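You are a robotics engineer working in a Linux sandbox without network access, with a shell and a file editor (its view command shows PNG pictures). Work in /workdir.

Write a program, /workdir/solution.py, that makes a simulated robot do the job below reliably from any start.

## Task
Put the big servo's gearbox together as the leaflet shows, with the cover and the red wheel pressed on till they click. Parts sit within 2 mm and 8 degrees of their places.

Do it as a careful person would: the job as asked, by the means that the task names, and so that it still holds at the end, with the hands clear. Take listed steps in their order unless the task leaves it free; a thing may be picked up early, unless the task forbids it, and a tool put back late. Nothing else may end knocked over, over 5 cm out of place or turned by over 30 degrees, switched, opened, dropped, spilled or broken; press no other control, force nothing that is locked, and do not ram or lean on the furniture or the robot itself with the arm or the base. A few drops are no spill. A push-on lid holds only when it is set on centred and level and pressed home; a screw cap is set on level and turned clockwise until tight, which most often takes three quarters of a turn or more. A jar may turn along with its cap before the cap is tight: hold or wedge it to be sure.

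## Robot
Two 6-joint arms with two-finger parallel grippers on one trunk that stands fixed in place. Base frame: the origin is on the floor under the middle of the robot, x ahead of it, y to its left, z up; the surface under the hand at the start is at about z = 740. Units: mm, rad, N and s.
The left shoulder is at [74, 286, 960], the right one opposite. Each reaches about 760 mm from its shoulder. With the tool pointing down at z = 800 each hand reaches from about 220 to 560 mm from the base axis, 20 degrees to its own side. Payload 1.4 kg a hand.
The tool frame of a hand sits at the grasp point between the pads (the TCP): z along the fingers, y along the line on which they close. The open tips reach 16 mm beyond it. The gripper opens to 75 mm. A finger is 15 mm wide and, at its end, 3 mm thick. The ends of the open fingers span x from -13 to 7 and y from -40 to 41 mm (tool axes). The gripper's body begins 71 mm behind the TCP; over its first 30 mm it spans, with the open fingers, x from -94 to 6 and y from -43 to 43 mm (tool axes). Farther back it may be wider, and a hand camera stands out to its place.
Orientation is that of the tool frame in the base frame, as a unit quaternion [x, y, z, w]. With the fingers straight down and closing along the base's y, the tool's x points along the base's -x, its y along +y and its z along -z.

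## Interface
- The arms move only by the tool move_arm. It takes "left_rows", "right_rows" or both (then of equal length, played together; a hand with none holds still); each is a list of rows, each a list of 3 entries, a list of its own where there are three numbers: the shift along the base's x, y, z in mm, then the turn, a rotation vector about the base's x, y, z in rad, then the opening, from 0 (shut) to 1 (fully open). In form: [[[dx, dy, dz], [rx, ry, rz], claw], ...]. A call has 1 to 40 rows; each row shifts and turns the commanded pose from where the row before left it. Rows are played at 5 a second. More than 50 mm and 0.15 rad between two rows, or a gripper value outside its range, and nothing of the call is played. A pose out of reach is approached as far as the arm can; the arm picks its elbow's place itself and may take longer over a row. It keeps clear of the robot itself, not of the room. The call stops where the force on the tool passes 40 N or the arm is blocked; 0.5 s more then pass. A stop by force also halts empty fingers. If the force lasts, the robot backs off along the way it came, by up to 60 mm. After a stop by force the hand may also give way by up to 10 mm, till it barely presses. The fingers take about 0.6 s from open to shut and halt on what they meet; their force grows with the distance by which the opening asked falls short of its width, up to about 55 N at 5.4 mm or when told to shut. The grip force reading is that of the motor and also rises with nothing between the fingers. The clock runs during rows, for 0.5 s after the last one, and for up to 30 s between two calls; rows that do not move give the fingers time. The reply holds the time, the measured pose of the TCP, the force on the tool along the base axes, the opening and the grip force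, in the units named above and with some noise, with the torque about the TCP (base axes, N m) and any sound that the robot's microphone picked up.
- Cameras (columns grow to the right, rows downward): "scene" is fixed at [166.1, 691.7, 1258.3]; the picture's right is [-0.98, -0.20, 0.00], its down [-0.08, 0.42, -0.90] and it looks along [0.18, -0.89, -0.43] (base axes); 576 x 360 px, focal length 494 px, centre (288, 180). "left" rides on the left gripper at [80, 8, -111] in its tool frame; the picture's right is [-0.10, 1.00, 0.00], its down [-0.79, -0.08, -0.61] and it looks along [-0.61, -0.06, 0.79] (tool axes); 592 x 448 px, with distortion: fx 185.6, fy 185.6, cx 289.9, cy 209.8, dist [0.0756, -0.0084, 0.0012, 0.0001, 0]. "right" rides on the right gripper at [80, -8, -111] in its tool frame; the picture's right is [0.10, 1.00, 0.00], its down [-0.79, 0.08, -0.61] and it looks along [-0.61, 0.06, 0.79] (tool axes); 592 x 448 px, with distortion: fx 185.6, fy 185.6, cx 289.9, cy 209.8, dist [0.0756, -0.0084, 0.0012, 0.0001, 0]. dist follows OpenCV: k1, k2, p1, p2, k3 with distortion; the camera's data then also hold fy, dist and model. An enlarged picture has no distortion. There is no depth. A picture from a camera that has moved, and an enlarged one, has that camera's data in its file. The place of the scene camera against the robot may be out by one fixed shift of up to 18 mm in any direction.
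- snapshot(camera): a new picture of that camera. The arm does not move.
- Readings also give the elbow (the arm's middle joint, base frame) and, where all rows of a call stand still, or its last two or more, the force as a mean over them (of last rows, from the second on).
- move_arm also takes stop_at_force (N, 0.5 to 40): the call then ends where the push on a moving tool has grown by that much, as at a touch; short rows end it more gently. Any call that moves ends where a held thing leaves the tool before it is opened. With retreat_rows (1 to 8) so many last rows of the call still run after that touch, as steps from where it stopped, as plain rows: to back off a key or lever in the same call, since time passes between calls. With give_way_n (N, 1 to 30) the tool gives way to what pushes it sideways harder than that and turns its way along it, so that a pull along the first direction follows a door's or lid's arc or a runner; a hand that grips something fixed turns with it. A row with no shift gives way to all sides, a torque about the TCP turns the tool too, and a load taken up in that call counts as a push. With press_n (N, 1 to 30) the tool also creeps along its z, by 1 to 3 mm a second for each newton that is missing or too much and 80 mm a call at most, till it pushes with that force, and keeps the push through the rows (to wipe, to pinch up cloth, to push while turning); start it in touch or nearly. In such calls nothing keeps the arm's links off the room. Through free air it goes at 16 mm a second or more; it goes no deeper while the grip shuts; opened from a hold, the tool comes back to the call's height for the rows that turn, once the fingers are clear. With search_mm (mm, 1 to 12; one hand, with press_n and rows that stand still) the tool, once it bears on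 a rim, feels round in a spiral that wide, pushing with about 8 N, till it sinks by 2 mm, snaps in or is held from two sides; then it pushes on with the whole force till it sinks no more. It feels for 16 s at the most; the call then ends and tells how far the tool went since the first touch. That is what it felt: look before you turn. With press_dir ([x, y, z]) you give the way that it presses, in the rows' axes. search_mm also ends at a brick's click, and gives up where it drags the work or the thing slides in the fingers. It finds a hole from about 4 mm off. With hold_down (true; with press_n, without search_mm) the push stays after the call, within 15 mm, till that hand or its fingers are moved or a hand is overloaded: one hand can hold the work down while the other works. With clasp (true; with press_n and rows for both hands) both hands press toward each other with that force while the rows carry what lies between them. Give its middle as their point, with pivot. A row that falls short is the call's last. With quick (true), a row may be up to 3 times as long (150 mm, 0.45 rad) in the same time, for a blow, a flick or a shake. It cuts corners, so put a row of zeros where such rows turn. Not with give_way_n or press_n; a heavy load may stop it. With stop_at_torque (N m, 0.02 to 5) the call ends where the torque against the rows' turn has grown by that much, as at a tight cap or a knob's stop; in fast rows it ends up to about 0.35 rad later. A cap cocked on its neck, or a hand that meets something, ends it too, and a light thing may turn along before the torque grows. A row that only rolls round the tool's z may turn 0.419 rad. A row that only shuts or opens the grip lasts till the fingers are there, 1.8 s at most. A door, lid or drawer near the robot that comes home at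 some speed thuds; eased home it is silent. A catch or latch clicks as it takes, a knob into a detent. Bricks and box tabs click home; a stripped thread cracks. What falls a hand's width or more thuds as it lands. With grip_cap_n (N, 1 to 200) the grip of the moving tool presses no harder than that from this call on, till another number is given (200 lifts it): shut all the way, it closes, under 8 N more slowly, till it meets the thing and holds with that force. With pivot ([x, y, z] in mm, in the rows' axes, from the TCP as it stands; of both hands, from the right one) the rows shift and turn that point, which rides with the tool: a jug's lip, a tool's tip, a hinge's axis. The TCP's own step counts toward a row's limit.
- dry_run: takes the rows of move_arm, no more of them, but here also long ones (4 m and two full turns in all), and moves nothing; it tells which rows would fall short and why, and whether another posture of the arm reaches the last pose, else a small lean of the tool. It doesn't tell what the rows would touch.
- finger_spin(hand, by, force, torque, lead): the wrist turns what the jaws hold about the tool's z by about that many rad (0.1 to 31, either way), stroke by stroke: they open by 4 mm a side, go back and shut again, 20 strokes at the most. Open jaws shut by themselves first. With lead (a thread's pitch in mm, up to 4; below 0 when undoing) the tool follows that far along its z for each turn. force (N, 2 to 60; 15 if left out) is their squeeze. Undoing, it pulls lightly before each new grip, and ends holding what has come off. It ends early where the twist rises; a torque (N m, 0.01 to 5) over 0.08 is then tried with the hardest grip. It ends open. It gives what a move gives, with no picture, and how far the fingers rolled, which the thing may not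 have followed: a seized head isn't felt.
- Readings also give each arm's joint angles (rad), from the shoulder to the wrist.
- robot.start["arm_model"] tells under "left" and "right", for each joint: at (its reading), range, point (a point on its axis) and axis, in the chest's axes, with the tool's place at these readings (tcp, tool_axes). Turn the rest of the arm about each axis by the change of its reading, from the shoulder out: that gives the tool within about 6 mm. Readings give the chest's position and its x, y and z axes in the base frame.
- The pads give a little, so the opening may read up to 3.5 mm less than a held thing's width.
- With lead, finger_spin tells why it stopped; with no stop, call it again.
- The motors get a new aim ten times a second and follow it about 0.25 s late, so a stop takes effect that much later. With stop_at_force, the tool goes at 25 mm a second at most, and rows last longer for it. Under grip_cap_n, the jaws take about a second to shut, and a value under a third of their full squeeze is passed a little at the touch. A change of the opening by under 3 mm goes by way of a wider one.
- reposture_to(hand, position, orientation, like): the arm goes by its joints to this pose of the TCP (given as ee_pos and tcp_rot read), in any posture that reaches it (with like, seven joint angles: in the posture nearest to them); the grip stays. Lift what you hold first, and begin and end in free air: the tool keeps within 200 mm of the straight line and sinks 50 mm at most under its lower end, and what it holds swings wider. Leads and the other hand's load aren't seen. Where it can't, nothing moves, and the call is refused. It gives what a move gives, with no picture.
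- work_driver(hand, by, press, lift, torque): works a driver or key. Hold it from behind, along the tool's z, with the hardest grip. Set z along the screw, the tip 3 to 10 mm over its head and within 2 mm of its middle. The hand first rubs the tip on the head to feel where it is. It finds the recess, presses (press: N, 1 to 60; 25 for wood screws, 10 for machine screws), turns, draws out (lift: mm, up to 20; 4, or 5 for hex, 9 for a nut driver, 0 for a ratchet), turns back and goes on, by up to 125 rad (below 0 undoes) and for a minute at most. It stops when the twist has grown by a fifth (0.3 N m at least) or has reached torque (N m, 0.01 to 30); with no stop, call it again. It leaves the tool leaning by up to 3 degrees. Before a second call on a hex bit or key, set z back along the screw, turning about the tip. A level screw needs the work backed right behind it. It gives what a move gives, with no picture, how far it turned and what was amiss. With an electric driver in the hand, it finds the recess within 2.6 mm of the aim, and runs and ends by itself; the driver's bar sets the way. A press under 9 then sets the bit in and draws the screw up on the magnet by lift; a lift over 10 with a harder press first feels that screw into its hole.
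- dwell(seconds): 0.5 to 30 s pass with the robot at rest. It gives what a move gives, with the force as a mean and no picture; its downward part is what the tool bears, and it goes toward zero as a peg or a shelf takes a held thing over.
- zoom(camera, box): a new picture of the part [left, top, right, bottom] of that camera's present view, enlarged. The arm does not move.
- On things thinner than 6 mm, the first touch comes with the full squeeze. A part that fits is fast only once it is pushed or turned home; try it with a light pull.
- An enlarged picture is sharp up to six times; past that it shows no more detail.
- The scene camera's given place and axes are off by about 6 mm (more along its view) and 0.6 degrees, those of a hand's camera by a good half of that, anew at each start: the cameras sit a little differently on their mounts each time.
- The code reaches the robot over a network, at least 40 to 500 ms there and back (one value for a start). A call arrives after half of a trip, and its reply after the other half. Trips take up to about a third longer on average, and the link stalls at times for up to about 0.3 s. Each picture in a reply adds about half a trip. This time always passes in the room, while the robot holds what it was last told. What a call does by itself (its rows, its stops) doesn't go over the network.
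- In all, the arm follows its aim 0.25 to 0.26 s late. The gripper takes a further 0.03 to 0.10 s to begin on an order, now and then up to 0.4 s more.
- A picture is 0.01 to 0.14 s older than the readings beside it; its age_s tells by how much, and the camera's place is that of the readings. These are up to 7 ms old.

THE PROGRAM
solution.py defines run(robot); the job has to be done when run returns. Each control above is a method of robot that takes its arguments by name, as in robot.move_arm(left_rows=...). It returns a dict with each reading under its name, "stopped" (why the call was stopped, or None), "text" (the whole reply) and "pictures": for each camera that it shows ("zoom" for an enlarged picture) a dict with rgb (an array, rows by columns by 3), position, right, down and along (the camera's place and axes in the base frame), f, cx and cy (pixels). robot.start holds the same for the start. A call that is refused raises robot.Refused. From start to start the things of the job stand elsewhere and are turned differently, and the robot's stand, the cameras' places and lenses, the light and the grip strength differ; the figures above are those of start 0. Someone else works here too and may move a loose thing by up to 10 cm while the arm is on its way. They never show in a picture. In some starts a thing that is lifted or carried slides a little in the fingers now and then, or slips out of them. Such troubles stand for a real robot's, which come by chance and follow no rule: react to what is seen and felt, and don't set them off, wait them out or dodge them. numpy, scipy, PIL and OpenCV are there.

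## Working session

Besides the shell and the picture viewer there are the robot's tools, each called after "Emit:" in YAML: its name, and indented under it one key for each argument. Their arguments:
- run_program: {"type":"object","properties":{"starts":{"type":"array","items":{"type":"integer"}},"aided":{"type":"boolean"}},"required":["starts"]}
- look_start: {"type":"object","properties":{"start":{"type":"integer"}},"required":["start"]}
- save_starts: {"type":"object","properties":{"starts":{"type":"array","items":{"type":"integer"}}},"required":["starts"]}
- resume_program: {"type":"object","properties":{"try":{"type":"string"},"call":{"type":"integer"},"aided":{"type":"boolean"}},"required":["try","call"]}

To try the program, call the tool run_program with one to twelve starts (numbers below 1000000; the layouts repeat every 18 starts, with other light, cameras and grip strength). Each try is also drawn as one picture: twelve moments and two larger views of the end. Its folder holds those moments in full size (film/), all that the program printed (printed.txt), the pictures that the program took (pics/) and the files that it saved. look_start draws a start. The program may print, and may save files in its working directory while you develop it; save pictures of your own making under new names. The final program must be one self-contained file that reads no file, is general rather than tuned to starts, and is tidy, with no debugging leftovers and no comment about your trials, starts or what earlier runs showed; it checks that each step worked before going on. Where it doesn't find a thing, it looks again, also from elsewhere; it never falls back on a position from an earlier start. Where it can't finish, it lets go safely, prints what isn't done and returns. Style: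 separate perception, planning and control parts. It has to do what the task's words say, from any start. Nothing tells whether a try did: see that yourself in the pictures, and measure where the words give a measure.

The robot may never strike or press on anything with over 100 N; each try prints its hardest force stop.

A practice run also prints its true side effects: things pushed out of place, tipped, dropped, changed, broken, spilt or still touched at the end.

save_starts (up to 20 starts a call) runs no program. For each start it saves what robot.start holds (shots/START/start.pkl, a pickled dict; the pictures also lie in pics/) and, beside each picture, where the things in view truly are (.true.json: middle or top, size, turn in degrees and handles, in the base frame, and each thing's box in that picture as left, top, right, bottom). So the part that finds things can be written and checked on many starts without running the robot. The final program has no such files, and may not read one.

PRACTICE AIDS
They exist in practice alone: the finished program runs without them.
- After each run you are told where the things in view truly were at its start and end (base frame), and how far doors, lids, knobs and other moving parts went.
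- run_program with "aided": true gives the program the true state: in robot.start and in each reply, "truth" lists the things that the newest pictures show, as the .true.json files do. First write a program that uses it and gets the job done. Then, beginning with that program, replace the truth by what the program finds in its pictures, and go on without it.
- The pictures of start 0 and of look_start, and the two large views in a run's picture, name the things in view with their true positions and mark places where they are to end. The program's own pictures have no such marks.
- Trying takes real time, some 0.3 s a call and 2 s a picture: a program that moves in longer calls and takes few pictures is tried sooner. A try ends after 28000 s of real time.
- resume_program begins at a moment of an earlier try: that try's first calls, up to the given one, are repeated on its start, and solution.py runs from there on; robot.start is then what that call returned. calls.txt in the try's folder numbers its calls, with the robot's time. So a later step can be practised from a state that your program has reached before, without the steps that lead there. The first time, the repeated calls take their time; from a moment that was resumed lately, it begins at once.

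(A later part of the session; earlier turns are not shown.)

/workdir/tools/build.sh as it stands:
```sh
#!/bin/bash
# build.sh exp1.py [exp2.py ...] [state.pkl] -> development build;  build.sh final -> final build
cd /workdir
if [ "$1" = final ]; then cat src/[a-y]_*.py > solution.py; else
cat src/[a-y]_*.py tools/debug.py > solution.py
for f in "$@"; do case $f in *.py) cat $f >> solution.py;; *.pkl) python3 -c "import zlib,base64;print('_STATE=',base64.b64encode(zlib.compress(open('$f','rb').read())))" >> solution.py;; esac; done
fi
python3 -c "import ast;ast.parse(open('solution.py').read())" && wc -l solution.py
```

```bash
cd /workdir; cat src/g_search.py src/h_planner.py
```

```text
# ======================================================================================
# Perception: searching the bench
# ======================================================================================

def ramp(values, low, high):
    return np.clip((values - low) / (high - low), 0, 1)


class TopView:
    """A view redrawn from straight above, with how much each cell looks like each material."""

    STEP = 2.0
    CELLS = np.stack(np.meshgrid(np.arange(110, 660, STEP), np.arange(-420, 421, STEP), indexing="ij"), -1)
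    CORE = (np.abs(CELLS - [360, -30]) < [170, 230]).all(-1)
    LEVEL = BENCH + 10
    FOOTPRINTS = {"servo": (56, 32), "cover": (36, 20), "red wheel": (15,), "output gear": (14,), "nylon gear": (13,)}

    def __init__(self, view, others=()):
        self.view, self.others = view, others
        picture, into_camera = view.picture, inverse(view.camera)
        clear = np.full(picture.rgb.shape[:2], 255, np.uint8)
        for model, place in [(view.fingers, view.tool), *others]:
            for solid in model.solids:
                corners = picture.project(apply(into_camera @ place, solid.points)).clip(-5000, 5000)
                cv2.fillConvexPoly(clear, cv2.convexHull(corners.astype(np.int32)), 0)
        cells, eye = np.dstack([self.CELLS, np.full(self.CORE.shape, self.LEVEL)]), view.camera[:3, 3]
        points = apply(into_camera, cells)
        pixels = picture.project(points).astype(np.float32)
        self.seen = cv2.remap(cv2.erode(clear, np.ones((5, 5))), pixels, None, cv2.INTER_NEAREST) > 0
        self.seen &= (unit(points)[..., 2] > 0.45) & (PLATFORM.hit(eye - [6, 0, 0], cells[:, 0] - eye)[:, None] > 1)
        rgb = cv2.remap(picture.rgb, pixels, None, cv2.INTER_LINEAR) + 4
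        sample = rgb[self.seen & self.CORE] if (self.seen & self.CORE).sum() > 500 else rgb[self.seen]
        rgb = np.where(self.seen[..., None], rgb / np.median(sample, 0), 1) if len(sample) else np.ones_like(rgb)
        red, green, blue = np.moveaxis(rgb, -1, 0)
        light, colour = rgb.mean(-1), np.ptp(rgb, axis=-1) / rgb.max(-1)
        grey = ramp(colour, 0.35, 0.2)
        bare = self.seen * grey * ramp(light, 0.72, 0.82) * ramp(light, 1.35, 1.25) + 1e-4
        lighter, warmer = (values * cv2.GaussianBlur(bare, (0, 0), 9) / cv2.GaussianBlur(bare * values, (0, 0), 9)
                           for values in (light, red / blue))
        cream = np.maximum(ramp(lighter, 1.06, 1.14), ramp(warmer, 1.04, 1.08) * ramp(lighter, 0.55, 0.75))
        self.blue = ramp(red / blue, 0.6, 0.4)
        self.looks = {"servo": np.maximum(ramp(light, 0.78, 0.62) * grey, 0.5 * self.blue),
                      "cover": ramp(light, 0.68, 0.5) * grey,
                      "red wheel": ramp(green / red, 0.48, 0.32) * ramp(red, 0.3, 0.45),
                      "output gear": ramp(blue / green, 0.75, 0.55) * ramp(green / red, 0.55, 0.68),
                      "nylon gear": cv2.dilate(cream * grey * self.seen, np.ones((2, 2)))}
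        self.paper = self.seen & (cv2.blur(red / blue, (2, 2)) > 1.05) & (light > 1.08) & (colour < 0.25)
        self.cluttered = np.where(self.seen, 1 - ramp(light, 0.58, 0.74) * ramp(lighter, 1.14, 1.06) * grey, 0.4)

    def _mean(self, values, size, yaw, inner=None, outer=0.0):
        """The mean of values over a footprint that is grown by outer, less the one that is grown by inner."""
        span = np.arange(-int((np.hypot.reduce(size) + outer) / self.STEP) - 1, 0) * self.STEP
        x, y = np.meshgrid(*[np.r_[span, 0, -span[::-1]]] * 2, indexing="ij")
        x, y = x * np.cos(yaw) + y * np.sin(yaw), y * np.cos(yaw) - x * np.sin(yaw)
        beyond = np.hypot(x, y) - size[0] if len(size) == 1 else np.maximum(np.abs(x) - size[0], np.abs(y) - size[1])
        kernel = (beyond <= outer) & (True if inner is None else beyond > inner)
        return cv2.filter2D(values.astype(np.float32), -1, (kernel / kernel.sum()).astype(np.float32))

    def leaflets(self):
        """The cells that are under or behind a large sheet of paper."""
        paper = cv2.morphologyEx(self.paper.astype(np.uint8), cv2.MORPH_OPEN, np.ones((3, 3)))
        sheets = np.zeros_like(paper)
        for contour in cv2.findContours(paper, cv2.RETR_EXTERNAL, cv2.CHAIN_APPROX_SIMPLE)[0]:
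            if cv2.minEnclosingCircle(contour)[1] * self.STEP > 25:
                cv2.fillConvexPoly(sheets, cv2.convexHull(contour), 1)
        return np.maximum.accumulate(cv2.morphologyEx(sheets, cv2.MORPH_CLOSE, np.ones((1, 75))), 0) > 0

    def candidates(self, model, allowed=True, count=4):
        """Upright poses where a patch of the model's size and colour lies on the bare bench, the likeliest first."""
        size, looks = self.FOOTPRINTS[model.name], self.looks[model.name]
        yaws = [0.0] if len(size) == 1 else np.arange(0, np.pi, np.pi / 24)
        scores = np.array([self._mean(looks, size, yaw) - self._mean(self.cluttered, size, yaw, 6, 14) for yaw in yaws])
        score = scores.max(0) * allowed
        if model is SERVO:
            score *= ramp(self._mean(self.blue, (55,), 0), 0.01, 0.04)
        found = []
        while len(found) < count and score.max() > 0.15:
            cell = np.unravel_index(score.argmax(), score.shape)
            found.append((upright([*self.CELLS[cell], BENCH], yaws[scores[:, cell[0], cell[1]].argmax()]), score[cell]))
            score[np.linalg.norm(self.CELLS - self.CELLS[cell], axis=-1) < 1.5 * size[-1] + 10] = 0
        return found


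NEEDED_MERIT = {"servo": 1.1, "cover": 1.35, "red wheel": 0.9, "output gear": 0.9, "nylon gear": 1.3}


def on_bench(view, place):
    """The upright pose on the bench that lies in the same line of sight as place."""
    eye = view.camera[:3, 3]
    ray = place[:3, 3] - eye
    return upright(eye + ray * (BENCH - eye[2]) / ray[2], yaw_of(place))


def footing(model, place):
    """The upright pose right under the middle of a model, however that lies."""
    return upright([*apply(place, [0, 0, model.height / 2])[:2], corners_of(model, place)[:, 2].min()], yaw_of(place))


def sideways(place):
    """The pose of SIDEWAYS, which is open toward its y, for a cover that has fallen to this pose."""
    return upright(footing(COVER, place)[:3, 3], np.arctan2(place[1, 2], place[0, 2]) + np.pi / 2)


class Bench:
    """Knows where the leaflets stand, whose printed parts are not to be reached for, and where a part was sought in vain."""

    LEAN = 0.45

    def __init__(self):
        self.covered = np.zeros(TopView.CORE.shape, bool)
        self.distance = np.full(TopView.CORE.shape, np.inf)
        self.misses = []

    def note(self, views, others):
        for view in views:
            self.covered |= TopView(view, others).leaflets()
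        outside, inside = (cv2.distanceTransform(mask.astype(np.uint8), cv2.DIST_L2, 5) for mask in (~self.covered, self.covered))
        self.distance = (outside - inside) * TopView.STEP

    def allowed(self, part):
        """The cells where the part may lie."""
        misses = sum(np.linalg.norm(TopView.CELLS - place[:2, 3], axis=-1) < 25 for one, place in self.misses if one is part)
        return (self.distance > 8) & (misses < 2)

    def room(self, points):
        """How far the points stay in front of the leaflets, which lean back."""
        cells = np.clip(((points[:, :2] - TopView.CELLS[0, 0]) / TopView.STEP).astype(int), 0, np.array(self.distance.shape) - 1)
        return (self.distance[cells[:, 0], cells[:, 1]] + self.LEAN * (points[:, 2] - BENCH)).min()


def search(views, model, others=(), allowed=True):
    """The likeliest pose of a model on the allowed cells of the bench in any of the views, or None."""
    plain, best, found = model.plain(), NEEDED_MERIT[model.name], None
    for view in views:
        for guess, score in TopView(view, others).candidates(model, allowed):
            for rest in model.rests:
                likelihood = score - 0.15 * fallen(rest)
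                if likelihood + 1 > best:
                    fit = view.fit(plain, [guess @ rest], others, (15, 15, 15, 0.04, 0.04, 0.1), 16)
                    merit = likelihood + fit.share * min(fit.count / 80, 1)
                    if merit > best:
                        foot = on_bench(view, view.camera @ fit.place @ inverse(rest)) if fit.share > 0.7 else guess
                        best, found = merit, foot @ rest
    return found


def bare_spots(views, others, room):
    """The cells of the bench that have so much bare room around them."""
    tops = [TopView(view, others) for view in views]
    bare = np.any([top.seen & (top.cluttered < 0.5) for top in tops], 0)
    bare &= ~np.any([top.seen & (top.cluttered > 0.5) for top in tops], 0)
    bare = cv2.medianBlur(bare.astype(np.uint8), 3)
    return TopView.CELLS[cv2.distanceTransform(bare, cv2.DIST_L2, 5) * TopView.STEP > room]


def servo_sighting(view, guess):
    """The servo's fit near the guess, or None. The motor's brass pinion tells which end is which."""
    fits = [view.fit(SERVO, [guess @ upright(0, turn)], (), (15, 15, 15, 0.06, 0.06, 0.1), 20) for turn in (0, np.pi)]
    fit = max(fits, key=lambda one: one.share)
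    pixels = view.picture.project(apply(fit.place, [[MOTOR_PINION, 0, DECK + 3], [-MOTOR_PINION, 0, DECK + 3]]))
    here, opposite = view.picture.sample(CHANNEL_NAMES.index("brass"), pixels[None], 2.0)[0]
    if opposite - here > 20:
        fit = view.fit(SERVO, [view.camera @ fit.place @ upright(0, np.pi)], (), (15, 15, 15, 0.06, 0.06, 0.1), 4)
    return fit if fit.share > 0.7 and abs(opposite - here) > 20 else None


def measure(view, model, guess, others, slack):
    """The pose of a part that lies near the guess, either way round, or None if it is not there."""
    if slack > 6:
        rough = view.fit(model.plain(), [guess], others, (6, 6, 6, 0.02, 0.02, 0.15), slack)
        if rough.share < 0.25:
            return None
        guess, slack = view.camera @ rough.place, 2.5
    spread = (4, 4, 4, 0.02, 0.02, 0.1)
    fit = view.fit(model, view.along_sight(guess, (0, -4, 4)), others, spread, slack, 0.8)
    if model is COVER and fit.share < 0.9:
        turned = view.fit(model, [view.camera @ fit.place @ upright(0, np.pi)], others, spread, 2.5)
        fit = turned if turned.share > fit.share + 0.05 else fit
    return view.camera @ fit.place if fit.share > 0.6 else None


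def measure_fallen(view, guess, others):
    """The pose of the cover that lies on its side near the guess, or None unless its ring is seen."""
    guesses = [footing(COVER, guess) @ rest for rest in COVER.rests if fallen(rest)]
    guesses = [one for one in guesses if one[:3, 2] @ unit(view.camera[:3, 3] - one[:3, 3]) > 0.2]
    fits = [view.fit(COVER, [one], others, (6, 6, 6, 0.02, 0.02, 0.15), 20) for one in guesses]
    fit = max(fits, key=lambda one: one.share, default=Fit(guess))
    return view.camera @ fit.place if fit.share > 0.88 else None


# ======================================================================================
# Planning: which arm takes a part, and how it holds it
# ======================================================================================

def grasp_pose(grip, place, yaw, pitch):
    """The tool pose that holds a part between the fingertips, with the hand turned as near to yaw as the grip allows."""
    turn = yaw - yaw_of(place)
    if grip.turn is not None:
        turn -= wrap(turn - grip.turn, np.pi)
    return place @ hand_pose([grip.shift, 0, grip.tips + 3 + 4 * abs(pitch)], turn, pitch) @ pose([-PAD_MIDDLE, 0, 3 - FINGERTIP])


class Move:
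    """An arm takes a part with this grip, pitch and yaw, and sets it down at spot, or in its seat if that is None.

    A move without an arm says that there is none.
    """

    def __init__(self, cost, arm=None, grip=None, pitch=0.0, yaw=0.0, final_yaw=0.0, spot=None):
        self.cost, self.arm, self.grip, self.spot = cost, arm, grip, spot
        self.pitch, self.yaw, self.final_yaw = pitch, yaw, final_yaw

    def over(self, place, height):
        """The tool pose so high above the grasp of the part at place."""
        return raised(grasp_pose(self.grip, place, self.yaw, self.pitch), height)


def hand_points(opening):
    """Points on the fingers, the gripper's body, the wrist and the camera, in the tool frame."""
    body = np.mgrid[-94:7:25, -43:44:43, -71:-70].reshape(3, -1).T
    wrist = np.mgrid[-94:7:50, -50:51:50, -280:-119:40].reshape(3, -1).T
    camera = np.mgrid[20:106:17, -30:31:20, -115:-84:30].reshape(3, -1).T
    return np.vstack([solid.along_edges(5) for solid in fingers(opening).solids] + [body, wrist, camera])


class Planner:
    PITCHES = (0.0, -0.12, -0.24, 0.18, -0.36, 0.36, -0.48, 0.48, -0.6, 0.6, -0.72)
    SEAT_COSTS = {0.0: 0, -0.12: 0, -0.24: 0, -0.36: 0.5, -0.48: 4, -0.6: 9}
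    TURNS = np.radians(sorted(range(-100, 101, 20), key=abs))
    DETOUR, REPEAT = 7.0, 1.5
    PAST_BALANCE = pose([0, -18.8, 0], rot_matrix([-0.95, 0, 0])) @ pose([0, -11.1, 0])

    def __init__(self, calibration, bench):
        self.calibration, self.bench = calibration, bench
        self.arms, self.tries = [], []

    def note_try(self, arm, part, place, yaw):
        """Makes it less likely that the same hold is tried at the same place again."""
        self.tries.append((arm, part, place[:3, 3], yaw))

    def _tried(self, arm, part, place, yaw):
        return sum(one is arm and thing is part and np.linalg.norm(where - place[:3, 3]) < 20 and abs(wrap(turn - yaw)) < 0.3
                   for one, thing, where, turn in self.tries)

    @staticmethod
    def _strain(arm, tool):
        """How badly the arm can be steered at this pose: with a straight elbow, near a joint's stop or near the body."""
        joints = arm.joints_for(tool)
        if joints is None:
            return np.inf
        margin, room = arm.chain.margin(joints), arm.body_room(joints)
        if margin < 0.1 or room < 0:
            return np.inf
        return (max(1.15 - joints[ELBOW], 0) / 0.3) ** 2 + (max(0.3 - margin, 0) / 0.15) ** 2 + (max(16 - room, 0) / 4) ** 2

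    def _crowding(self, arm, part, place, tool, points, obstacles):
        """How near the hand comes to other things, and how much of the part they hide from its camera."""
        points, eye = apply(tool, points), (tool @ self.calibration.mount(arm.side))[:3, 3]
        outline = corners_of(part.model, place)
        room, hidden = np.clip(self.bench.room(points), 4, 18), PLATFORM.hit(eye - [10, 0, 0], outline - eye) < 1
        for model, where in obstacles:
            if np.linalg.norm(where[:2, 3] - place[:2, 3]) < model.radius + 130:
                local, local_eye, local_outline = (apply(inverse(where), p) for p in (points, eye, outline))
                for solid in model.solids:
                    room = min(room, solid.distance(local))
                    hidden |= solid.hit(local_eye, local_outline - local_eye) < 1
        if room < 2 or points[:, 2].min() < outline[:, 2].min() + 0.5:
            return np.inf
        return ((18 - room) / 6) ** 2 + 8 * hidden.mean()

    def _holds(self, part, place, obstacles, grips, pitch_costs):
        """The lowest cost and the yaw for it, for each arm and each way in which the part can sit in its hand."""
        best = {}
        for arm, grip in itertools.product(self.arms, grips):
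            points, heading = hand_points(grip.opening), arm.heading(place[:3, 3])
            yaws = heading + self.TURNS if part.round else yaw_of(place) + grip.turn + np.array([0, np.pi])
            for pitch, (k, yaw) in itertools.product(pitch_costs, enumerate(yaws)):
                tool, way = grasp_pose(grip, place, yaw, pitch), (arm, grip, pitch, 0 if part.round else k)
                lowest = best.get(way, (np.inf,))[0]
                cost = pitch_costs[pitch] + (pitch / 0.3) ** 2 / 2 + (wrap(yaw - heading) / 2) ** 2
                cost += 3 * grip.tight + abs(grip.shift) / 8 + self.REPEAT * self._tried(arm, part, place, yaw)
                if cost < lowest:
                    cost += self._strain(arm, tool)
                if cost < lowest:
                    cost += self._crowding(arm, part, place, tool, points, obstacles)
                if cost < lowest:
                    best[way] = cost, yaw
        return best

    @staticmethod
    def _join(sources, targets, weight, spot=None):
        moves = [Move(cost + weight * targets[way][0], *way[:3], yaw, targets[way][1], spot)
                 for way, (cost, yaw) in sources.items() if way in targets]
        return min(moves, key=lambda move: move.cost, default=Move(np.inf))

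    def plan(self, part, place, obstacles, spots):
        """The next move: into the seat, or to one of the bare spots if the part is much better taken from there."""
        pitches = dict.fromkeys(self.PITCHES, 0)
        sources = self._holds(part, place, obstacles, part.grips, pitches)
        seats = self._holds(part, self.calibration.servo @ part.seat, (), part.grips[:1], self.SEAT_COSTS)
        best = self._join(sources, seats, 2)
        if sources and best.cost > self.DETOUR + self._join(sources, sources, 0).cost + self._join(seats, seats, 1).cost:
            grips = part.grips[:1] if best.cost < 2 * self.DETOUR else part.grips
            for spot, yaw in itertools.product(self._choose(spots()), (0.0,) if part.round else np.arange(8) * np.pi / 4):
                there = upright([*spot, BENCH], yaw)
                holds = self._holds(part, there, obstacles, grips, pitches)
                move = self._join(sources, holds, 1, there)
                move.cost += self._join(holds, seats, 2).cost + self.DETOUR
                best = min(best, move, key=lambda one: one.cost)
        return best

    def plan_tipping(self, place, obstacles, spots):
        """The move that takes the cover from its side and holds it over a bare spot, tipped past its balance."""
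        holds = self._holds(SIDEWAYS, place, obstacles, SIDEWAYS.grips, dict.fromkeys(self.PITCHES, 0))
        best, points = Move(np.inf), hand_points(FULL_OPENING)
        for spot, turn in itertools.product(self._choose(spots), np.arange(12) * np.pi / 6):
            there = upright([*spot, BENCH], turn) @ self.PAST_BALANCE
            for (arm, grip, pitch, _), (cost, yaw) in holds.items():
                tool = there @ inverse(place) @ grasp_pose(grip, place, yaw, pitch)
                cost += max(BENCH + 18 - apply(tool, points)[:, 2].min(), 0) ** 2 / 4
                if cost < best.cost:
                    cost += self._strain(arm, tool)
                if cost < best.cost:
                    cost += self._crowding(arm, SIDEWAYS, there, tool, points, obstacles)
                best = min(best, Move(cost, arm, grip, pitch, yaw, spot=there), key=lambda move: move.cost)
        return best

    def _choose(self, spots):
        """Of the spots that are well clear of the platform, the handiest for both arms and the one for each of them."""
        spots = spots[spots[:, 0] > PLATFORM.points[:, 0].max() + 120]
        if not len(spots):
            return []
        strain = np.array([np.abs(np.linalg.norm(spots - arm.chain.points[0][:2], axis=1) - 330) for arm in self.arms])
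        return spots[np.unique([(np.array(share) @ strain ** 2).argmin() for share in ((1, 1), (1, 0.15), (0.15, 1))])]
```

```bash
cd /workdir; cat src/i_fitter.py
```

```text
# ======================================================================================
# Control: putting a held part into its seat
# ======================================================================================

class Fitter:
    """Lowers a held part onto the servo by eye, and presses it home if it snaps."""

    SHIFTS = [(0, 0), (0, 0), (0.9, 0), (-0.9, 0), (0, 0.9), (0, -0.9)]

    def __init__(self, arm, part, watch, yaw):
        self.arm, self.part, self.watch, self.yaw = arm, part, watch, yaw
        self.tolerance = np.array([np.inf, np.inf, np.inf, 0.45, 0.45, np.inf if part.round else 0.6])

    @property
    def height(self):
        return self.watch.relative[2, 3]

    @property
    def astray(self):
        """How far the part is to the side of its seat."""
        return np.linalg.norm((self.watch.relative - self.part.seat)[:2, 3])

    def tool_for(self, height, shift=None):
        """The tool pose that holds the part over its seat or, with a shift, on the shoulder's arc through its gate.

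        The part leans so that the arc leaves it level just short of home.
        """
        above = self.watch.servo @ pose([self.part.x, 0, height])
        swing = self.arm.jacobian(above[:3, 3])[:, SHOULDER]
        swing /= swing[2]
        above[:3, :3] = rot_matrix(swing[3:] * (self.part.touch + 3 - self.part.home)) @ above[:3, :3]
        if shift is not None:
            above = pose(swing[:3] * [1, 1, 0] * (height - self.part.gate)) @ above @ pose([*shift, 0])
        if self.part.round:
            turn = wrap(self.yaw - hand_yaw(above @ inverse(self.watch.in_hand)))
            above = above @ upright(0, turn - wrap(turn, self.part.model.period))
        return above @ inverse(self.watch.in_hand)

    def approach(self):
        self.arm.go(self.arm.within_reach(self.tool_for(self.part.touch + 34)))
        self.watch.look()
        self.arm.go(self.tool_for(self.part.touch + 17), step=12)
        self.watch.look()

    def gate(self, shift):
        """The pose in which the part passes its gate."""
        yaw = yaw_of(self.watch.relative) if self.part.round else 0
        return self.watch.servo @ upright([self.part.x + shift[0], shift[1], self.part.gate], yaw)

    def align(self, shift):
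        """Nudges the wrist until the shoulder's arc would take the part through its gate. True if it would."""
        for allowed in (1.2, 1.4, 1.6, 2, 2.5):
            miss = self.arm.miss(self.watch.in_hand, self.gate(shift))[1] / self.tolerance
            if not self.part.touch + 0.5 < self.height < self.part.touch + 14 or miss.max() > 16:
                break
            if miss.max() < allowed:
                return True
            self.arm.steer(self.watch.in_hand, self.gate(shift), self.tolerance)
            self.watch.look()
        return False

    def enter(self, shift):
        """Steers the part over its gate and lowers it. True once it has passed."""
        for _ in range(3):
            self.arm.go(self.tool_for(self.part.touch + 7, shift), step=6, free=False)
            self.watch.look()
            if self.align(shift):
                break
            self.back_off()
        else:
            return False
        for beyond in (0.014, 0.024):
            turns = self.arm.miss(self.watch.in_hand, self.gate(shift))[0]
            self.arm.ease(np.eye(6)[SHOULDER] * (max(turns[SHOULDER], 0) + beyond))
            self.watch.look()
            if self.height < self.part.gate - 2.2:
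                return True
        if self.part.round:
            self.watch.note_touch(self.part.touch - 0.3)
        return False

    def back_off(self):
        self.arm.go(pose([0, 0, max(self.part.touch + 17 - self.height, 8)]) @ self.arm.tool, step=6, free=False)
        self.watch.look(afresh=True)

    def sink(self):
        """Slides the part down its guide, rocking it where it catches. True once it rests on its seat."""
        shoves, bearing = ([2.5, 3, 4, 5], 3.0) if self.part.round else ([4, 5, 6, 7, 8], 2.0)
        lowest = self.part.home + (3.0 if self.part.snaps else 1.5)
        for _ in range(12):
            before, point = self.height, self.watch.place[:3, 3]
            if self.astray > 4.5:
                break
            if before < lowest:
                return True
            self.arm.lower(point, min(before - self.part.home + 1, 6))
            self.watch.look()
            if before - self.height < 0.7 and self.height > lowest:
                if not shoves:
                    break
                x, y = (self.gate((0, 0)) - self.watch.place)[:2, 3]
                self.arm.wiggle(point, bearing, shoves.pop(0), np.arctan2(y, x) + np.array([0, np.pi / 2]))
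                self.watch.look()
        return False

    def fit(self):
        self.approach()
        for shift in self.SHIFTS:
            if self.enter(shift) and self.sink():
                if self.part.snaps:
                    self.arm.press(self.watch.place[:3, 3], (10, 17, 21, 24, 27))
                return
            self.back_off()
        raise Stuck(f"the {self.part.name} does not go into its seat")


def press_from_above(arm, part, place):
    """Presses on a part that lies free in its seat, with the tips of the shut fingers."""
    top = apply(place, [part.button, 0, part.model.height])
    tips = pose([PAD_MIDDLE, 0, FINGERTIP])
    over = pose(top + [0, 0, 30], arm.tool[:3, :3]) @ inverse(tips)
    arm.go(over)
    arm.squeeze()
    arm.go(pose([0, 0, -22]) @ over, step=6)
    arm.steer(tips, pose(top + [0, 0, 6], arm.tool[:3, :3]), np.array([np.inf, 3, np.inf, 1.5, 1.5, np.inf]))
    arm.touch_down(top, 20)
    arm.press(top, (10, 17, 22, 26, 30))
    arm.go(pose([0, 0, 25]) @ over, step=12, opening=part.grips[0].opening)
```

```bash
cd /workdir; cat src/j_job.py
```

```text
# ======================================================================================
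# Control: the job
# ======================================================================================

class Job:
    PARKING = (260, 400, 980)
    STATIONS = [((295, 170, 1010), 0.0, -0.25), ((290, 150, 980), -0.2, 0.1), ((400, 200, 960), -0.7, -0.15),
                ((330, 260, 980), 0.2, -0.25), ((320, 150, 930), 0.0, 0.5)]
    TRAVEL = 100.0
    ATTEMPTS = 12

    def __init__(self, robot):
        self.calibration = Calibration(robot.start)
        self.eyes = Eyes(robot, self.calibration)
        self.arms = [Arm(robot, side, self.calibration) for side in SIDES]
        self.bench = Bench()
        self.planner = Planner(self.calibration, self.bench)
        self.troubles = (Trouble, robot.Refused, np.linalg.LinAlgError)
        self.fitted, self.places, self.views, self.parked = [], {}, [], set()
        self.assembly, self.watch, self.origin = SERVO, None, None

    @property
    def fixtures(self):
        return [] if self.calibration.servo is None else [(self.assembly, self.calibration.servo)]

    # ---- getting about

    def rise(self, arm, height=BENCH + TRAVEL + 26):
        if arm.tool[2, 3] < height - 3:
            arm.go(arm.within_reach(raised(arm.tool, height - arm.tool[2, 3])), step=25)
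        if arm.aim_unsure:
            arm.reset_aim()

    def park(self, arm):
        if arm not in self.parked:
            self.rise(arm)
            position = np.multiply(self.PARKING, [1, arm.sign, 1])
            arm.go(hand_pose(position, arm.heading(position)))
            self.parked.add(arm)

    def call_up(self, arm):
        """Gets the other arm out of the way and this one clear of the bench."""
        for other in self.arms:
            if other is not arm:
                self.park(other)
        self.parked.discard(arm)
        self.rise(arm)

    def hover(self, arm, place, turn, height, pitch):
        """Takes the open hand over a place, or as near to that as it comfortably reaches."""
        above = place[:3, 3] + [0, 0, height]
        outward = (above - arm.chain.points[0]) * [1, 1, 0]
        above -= unit(outward) * max(np.linalg.norm(outward) - 480, 0)
        self.call_up(arm)
        arm.go(arm.within_reach(hand_pose(above, arm.heading(above) + turn, pitch)), opening=FULL_OPENING)

    # ---- finding things

    def survey(self, station):
        """Looks at the bench from above with both hands."""
        position, yaw, pitch = station
        for arm in sorted(self.arms, key=lambda one: one.sign * one.tool[1, 3]):
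            self.rise(arm)
            self.parked.discard(arm)
            tool = hand_pose(np.multiply(position, [1, arm.sign, 1]), arm.sign * yaw, pitch)
            arm.go(arm.within_reach(tool), opening=FULL_OPENING)
        self.views = [self.eyes.ahead(arm) for arm in self.arms]

    def find_servo(self):
        for station in self.STATIONS * 2:
            self.survey(station)
            for arm, wide in zip(self.arms, self.views):
                guess = search([wide], SERVO)
                if guess is not None:
                    view = self.eyes.close(arm, corners_of(SERVO, guess), 20)
                    fit = servo_sighting(view, guess)
                    if fit is not None:
                        self.calibration.add(arm.side, view.joints, fit, True)
            if self.calibration.servo is not None:
                return
        raise NotFound("the servo is not found")

    def calibrate(self, arm):
        """Looks at the servo from several sides, to learn where this hand truly is. True if that has worked."""
        knows_mount, sightings = False, 0
        for stance in ((0, 135, 0), (1, 115, 0), (-1, 110, 0), (0, 110, -0.35), (0.5, 150, -0.2), (-0.5, 130, -0.2)):
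            self.hover(arm, self.calibration.servo, *stance)
            knows_mount = knows_mount or self.eyes.learn_mount(arm)
            slack = 12 if sightings else 35
            view = self.eyes.close(arm, corners_of(SERVO, self.calibration.servo), slack)
            sightings += self.eyes.learn_servo(view, slack)
            if knows_mount and sightings == 4:
                break
        return knows_mount and sightings >= 2

    def note_parts(self):
        self.bench.note(self.views, self.fixtures)
        for part in PARTS[len(self.fitted):]:
            found = search(self.views, part.model, self.fixtures, self.bench.allowed(part))
            self.places[part] = self.places.get(part) if found is None else found

    def find(self, part):
        for _ in range(2):
            for station in self.STATIONS:
                if self.places[part] is None:
                    self.survey(station)
                    self.note_parts()
            if self.places[part] is not None:
                return self.places[part]
            self.bench.misses.clear()
        raise NotFound(f"the {part.name} is not found")

    def bare_spots(self, part):
        self.survey(self.STATIONS[0])
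        return bare_spots(self.views, self.fixtures, part.model.radius + 22)

    def look_at(self, arm, part, slack):
        """Measures a part from close by."""
        expected, self.places[part] = self.places[part], None
        view = self.eyes.close(arm, corners_of(part.model, expected), slack + 6)
        seen = measure(view, part.model, expected, self.fixtures, slack)
        if seen is None:
            self.bench.misses.append((part, expected))
            raise Lost(f"the {part.name} is not where it was")
        self.places[part] = levelled(seen)
        if not part.round and abs(wrap(yaw_of(seen) - yaw_of(expected))) > np.pi / 2:
            raise Lost(f"the {part.name} lies the other way round")
        return self.places[part]

    def look_at_fallen(self, part):
        """Looks at a part that seems to lie on its side from either side. Returns its pose once its top is seen, or None."""
        guess = self.places[part]
        nearer_first = sorted(self.planner.arms, key=lambda one: -one.sign * guess[1, 3])
        for arm, way in itertools.product(nearer_first, (1, -1)):
            beside = upright(footing(part.model, guess)[:3, 3] + 90 * way * guess[:3, 2], arm.heading(guess[:3, 3]))
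            self.hover(arm, beside @ pose([45, 0, 0]), 0, 135, -0.2)
            self.places[part] = measure_fallen(self.eyes.close(arm, corners_of(part.model, guess), 22), guess, self.fixtures)
            if self.places[part] is not None:
                return self.places[part]
        self.bench.misses.append((part, guess))
        return None

    def protrusion(self, arm, part):
        """How far the part stands proud of its seat, or None if it is not seen in it from any side."""
        for stance in (None, (0.7, 125, -0.1), (-0.7, 125, -0.1)):
            if stance:
                self.hover(arm, self.calibration.servo, *stance)
            servo = self.calibration.servo
            view = self.eyes.close(arm, apply(servo, Watch.BODY), 25)
            fit = view.fit(self.assembly, [servo], [(part.model, servo @ part.seat)], (3, 3, 3, 0.005, 0.005, 0.02), 8, 0.7)
            servo = view.camera @ fit.place if fit.share > 0.5 else servo
            place = measure(view, part.model, servo @ part.seat, [(self.assembly, servo)], 20 if stance else 4)
            if place is not None:
                self.places[part] = levelled(place)
                miss = inverse(servo @ part.seat) @ place
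                if np.linalg.norm(miss[:2, 3]) < 2 and miss[2, 3] < 3 and tilt_of(miss) < 0.1:
                    return miss[2, 3]
        return None

    # ---- handling a part

    def line_up(self, part, move, height, tolerance):
        """Steers the open fingers to that height over their grasp. Returns the turns of the joints that are left."""
        for allowed in (1.5, 1.5, 2, 3):
            place = self.look_at(move.arm, part, 4)
            held = inverse(move.over(place, height)) @ place
            turns, miss = move.arm.miss(held, place)
            if (miss < allowed * tolerance).all():
                return turns
            move.arm.steer(held, place, tolerance)
        raise Stuck(f"the fingers do not get round the {part.name}")

    def reach_for(self, part, move):
        """Brings the open fingers down on either side of the part."""
        arm, place = move.arm, self.places[part]
        rim = part.model.height - move.grip.tips + 6 if move.grip.tight else 0
        self.call_up(arm)
        arm.go(*(arm.within_reach(move.over(place, height)) for height in (self.TRAVEL, 50 + rim)), opening=move.grip.opening)
        arm.go(move.over(self.look_at(arm, part, 22), rim + 14), step=15)
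        arm.go(move.over(self.look_at(arm, part, 7), rim + 1), step=8, free=False)
        if move.grip.tight:
            turns = self.line_up(part, move, rim - 7, np.array([np.inf, np.inf, np.inf, 0.6, 0.6, 1.0]))
            arm.ease(np.eye(6)[SHOULDER] * (turns[SHOULDER] + 0.014))
            arm.lower(arm.tool[:3, 3], 4)
            self.line_up(part, move, 0, np.array([np.inf, 2, np.inf, 4, 4, np.inf]))
        else:
            self.line_up(part, move, 0, np.array([np.inf, 0.8, np.inf, 1.5, 1.2, np.inf if part.round else 1.5]))

    def pick(self, part, move):
        arm = move.arm
        self.reach_for(part, move)
        place, self.places[part] = self.places[part], None
        if place[2, 3] < BENCH + 20:
            self.origin = place[:2, 3], move.yaw
        arm.squeeze()
        if not move.grip.holds(arm.width):
            raise Lost(f"the fingers have missed the {part.name}")
        in_hand = inverse(arm.tool) @ place
        in_hand[1, 3] = 0
        self.watch, arm.heard = Watch(self.eyes, arm, part.model, in_hand, self.assembly), ""
        self.rise(arm, BENCH + self.TRAVEL + arm.tool[2, 3] - place[2, 3])
        self.watch.look_at_part()

    def let_go(self, arm):
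        """Opens the fingers a little and draws them up."""
        self.watch = None
        arm.release(arm.width + 11)
        arm.go(arm.within_reach(raised(arm.tool, 40)), step=12)

    def set_down(self, tool):
        """Carries what is held to where this tool pose has it on the bench. Returns its pose, or None if it has slipped out."""
        arm, place = self.watch.arm, None
        self.rise(arm, tool[2, 3] + self.TRAVEL)
        arm.go(*(arm.within_reach(raised(tool, height)) for height in (self.TRAVEL, 12)), step=30)
        if arm.loaded:
            arm.touch_down(self.watch.place[:3, 3], 24)
            place = upright([*self.watch.place[:2, 3], BENCH], yaw_of(self.watch.place))
        self.let_go(arm)
        return place

    def put_down(self, part, spot, yaw):
        """Sets the held part level on the bench, with the hand turned to yaw if it can be."""
        arm, to_tool = self.watch.arm, inverse(self.watch.in_hand)
        tools = [upright([*spot, BENCH], turn - hand_yaw(to_tool)) @ to_tool for turn in (yaw, arm.heading(spot))]
        self.places[part] = self.set_down(min(tools, key=lambda one: arm.joints_for(one) is None))

    def secure(self, arm, part):
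        """True if the part, which no hand holds, is in its seat.

        One with a catch has to have been heard to snap in, or else to lie flush after a firm press.
        """
        for presses in range(3):
            proud = self.protrusion(arm, part)
            if proud is None:
                break
            if arm.snapped or not part.snaps or (presses and proud < 0.6):
                return True
            if presses < 2:
                press_from_above(arm, part, self.places[part])
        return False

    def carry_out(self, part, move):
        """True if the move has left the part in its seat."""
        self.planner.note_try(move.arm, part, self.places[part], move.yaw)
        self.pick(part, move)
        if move.spot is not None:
            self.put_down(part, move.spot[:2, 3], move.final_yaw)
            return False
        self.planner.note_try(move.arm, part, self.calibration.servo @ part.seat, move.final_yaw)
        Fitter(move.arm, part, self.watch, move.final_yaw).fit()
        self.let_go(move.arm)
        return self.secure(move.arm, part)

    def stand_up(self, part, move):
        """Takes the cover from its side by its ends, tips it past its balance and lets it settle on its underside."""
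        arm = move.arm
        self.places[SIDEWAYS], self.places[part] = sideways(self.places[part]), None
        self.planner.note_try(arm, SIDEWAYS, self.places[SIDEWAYS], move.yaw)
        self.pick(SIDEWAYS, move)
        self.set_down(move.spot @ inverse(self.watch.in_hand))
        self.look_about(part, move)
        return False

    def look_about(self, part, move):
        """Lifts the empty hand and, if the part's place is unknown, looks for it from there."""
        move.arm.grip(move.grip.opening, 3)
        self.rise(move.arm)
        if self.places[part] is None:
            self.places[part] = search([self.eyes.wide(move.arm)], part.model, self.fixtures, self.bench.allowed(part))

    def recover(self, part, move):
        """Puts back the part if it is still held, or looks where it has gone. True if that is its seat."""
        arm, carried = move.arm, self.watch is not None
        if carried and arm.loaded:
            self.put_down(part, *self.origin)
            return False
        self.watch = None
        self.look_about(part, move)
        return carried and self.places[part] is None and self.secure(arm, part)

    def attempt(self, part):
        """Moves the part once. True if it has ended in its seat."""
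        place = self.find(part)
        others = [(other.model, self.places[other]) for other in PARTS[len(self.fitted) + 1:] if self.places[other] is not None]
        obstacles, spots = self.fixtures + others, lambda: self.bare_spots(part)
        if not fallen(place):
            step, move = self.carry_out, self.planner.plan(part, place, obstacles, spots)
        elif self.look_at_fallen(part) is not None:
            step, move = self.stand_up, self.planner.plan_tipping(sideways(self.places[part]), obstacles, spots())
        else:
            return False
        if move.arm is None:
            print(f"no hand can take the {part.name} where it seems to lie")
            self.bench.misses.append((part, place))
            self.places[part] = None
            return False
        try:
            return step(part, move)
        except self.troubles as trouble:
            print(trouble)
            return self.recover(part, move)

    def do(self):
        self.find_servo()
        nearer_first = sorted(self.arms, key=lambda one: -one.sign * self.calibration.servo[1, 3])
        self.planner.arms = [arm for arm in nearer_first if self.calibrate(arm) or self.calibrate(arm)]
        self.note_parts()
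        for part in PARTS:
            if not any(self.attempt(part) for _ in range(self.ATTEMPTS)):
                raise Stuck(f"the {part.name} could not be fitted")
            self.fitted.append(part)
            self.assembly = assembled(self.fitted)

    def finish(self):
        """Sets down whatever is still held and takes both hands out of the way."""
        for arm in self.arms:
            if arm.loaded:
                arm.touch_down(arm.tool[:3, 3], 160)
                self.let_go(arm)
        for arm in self.arms:
            self.park(arm)


def run(robot):
    job = Job(robot)
    try:
        job.do()
        print("The gearbox is together.")
    except job.troubles as trouble:
        print(f"Stopped: {trouble}. Not fitted: {', '.join(part.name for part in PARTS if part not in job.fitted)}.")
    try:
        job.finish()
    except job.troubles as trouble:
        print(f"The hands could not be parked: {trouble}.")
```

```bash
cd /workdir; tools/build.sh final; cp solution.py /tmp/final_063.py; grep -n "open(\|imwrite\|pickle\|truth\|debug" solution.py; python3 -m pyflakes solution.py 2>&1 | head; md5sum solution.py
```

```text
1919 solution.py
python3.13: No module named pyflakes
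98366cfbec1dfe72608178b767c2cf27  solution.py
```

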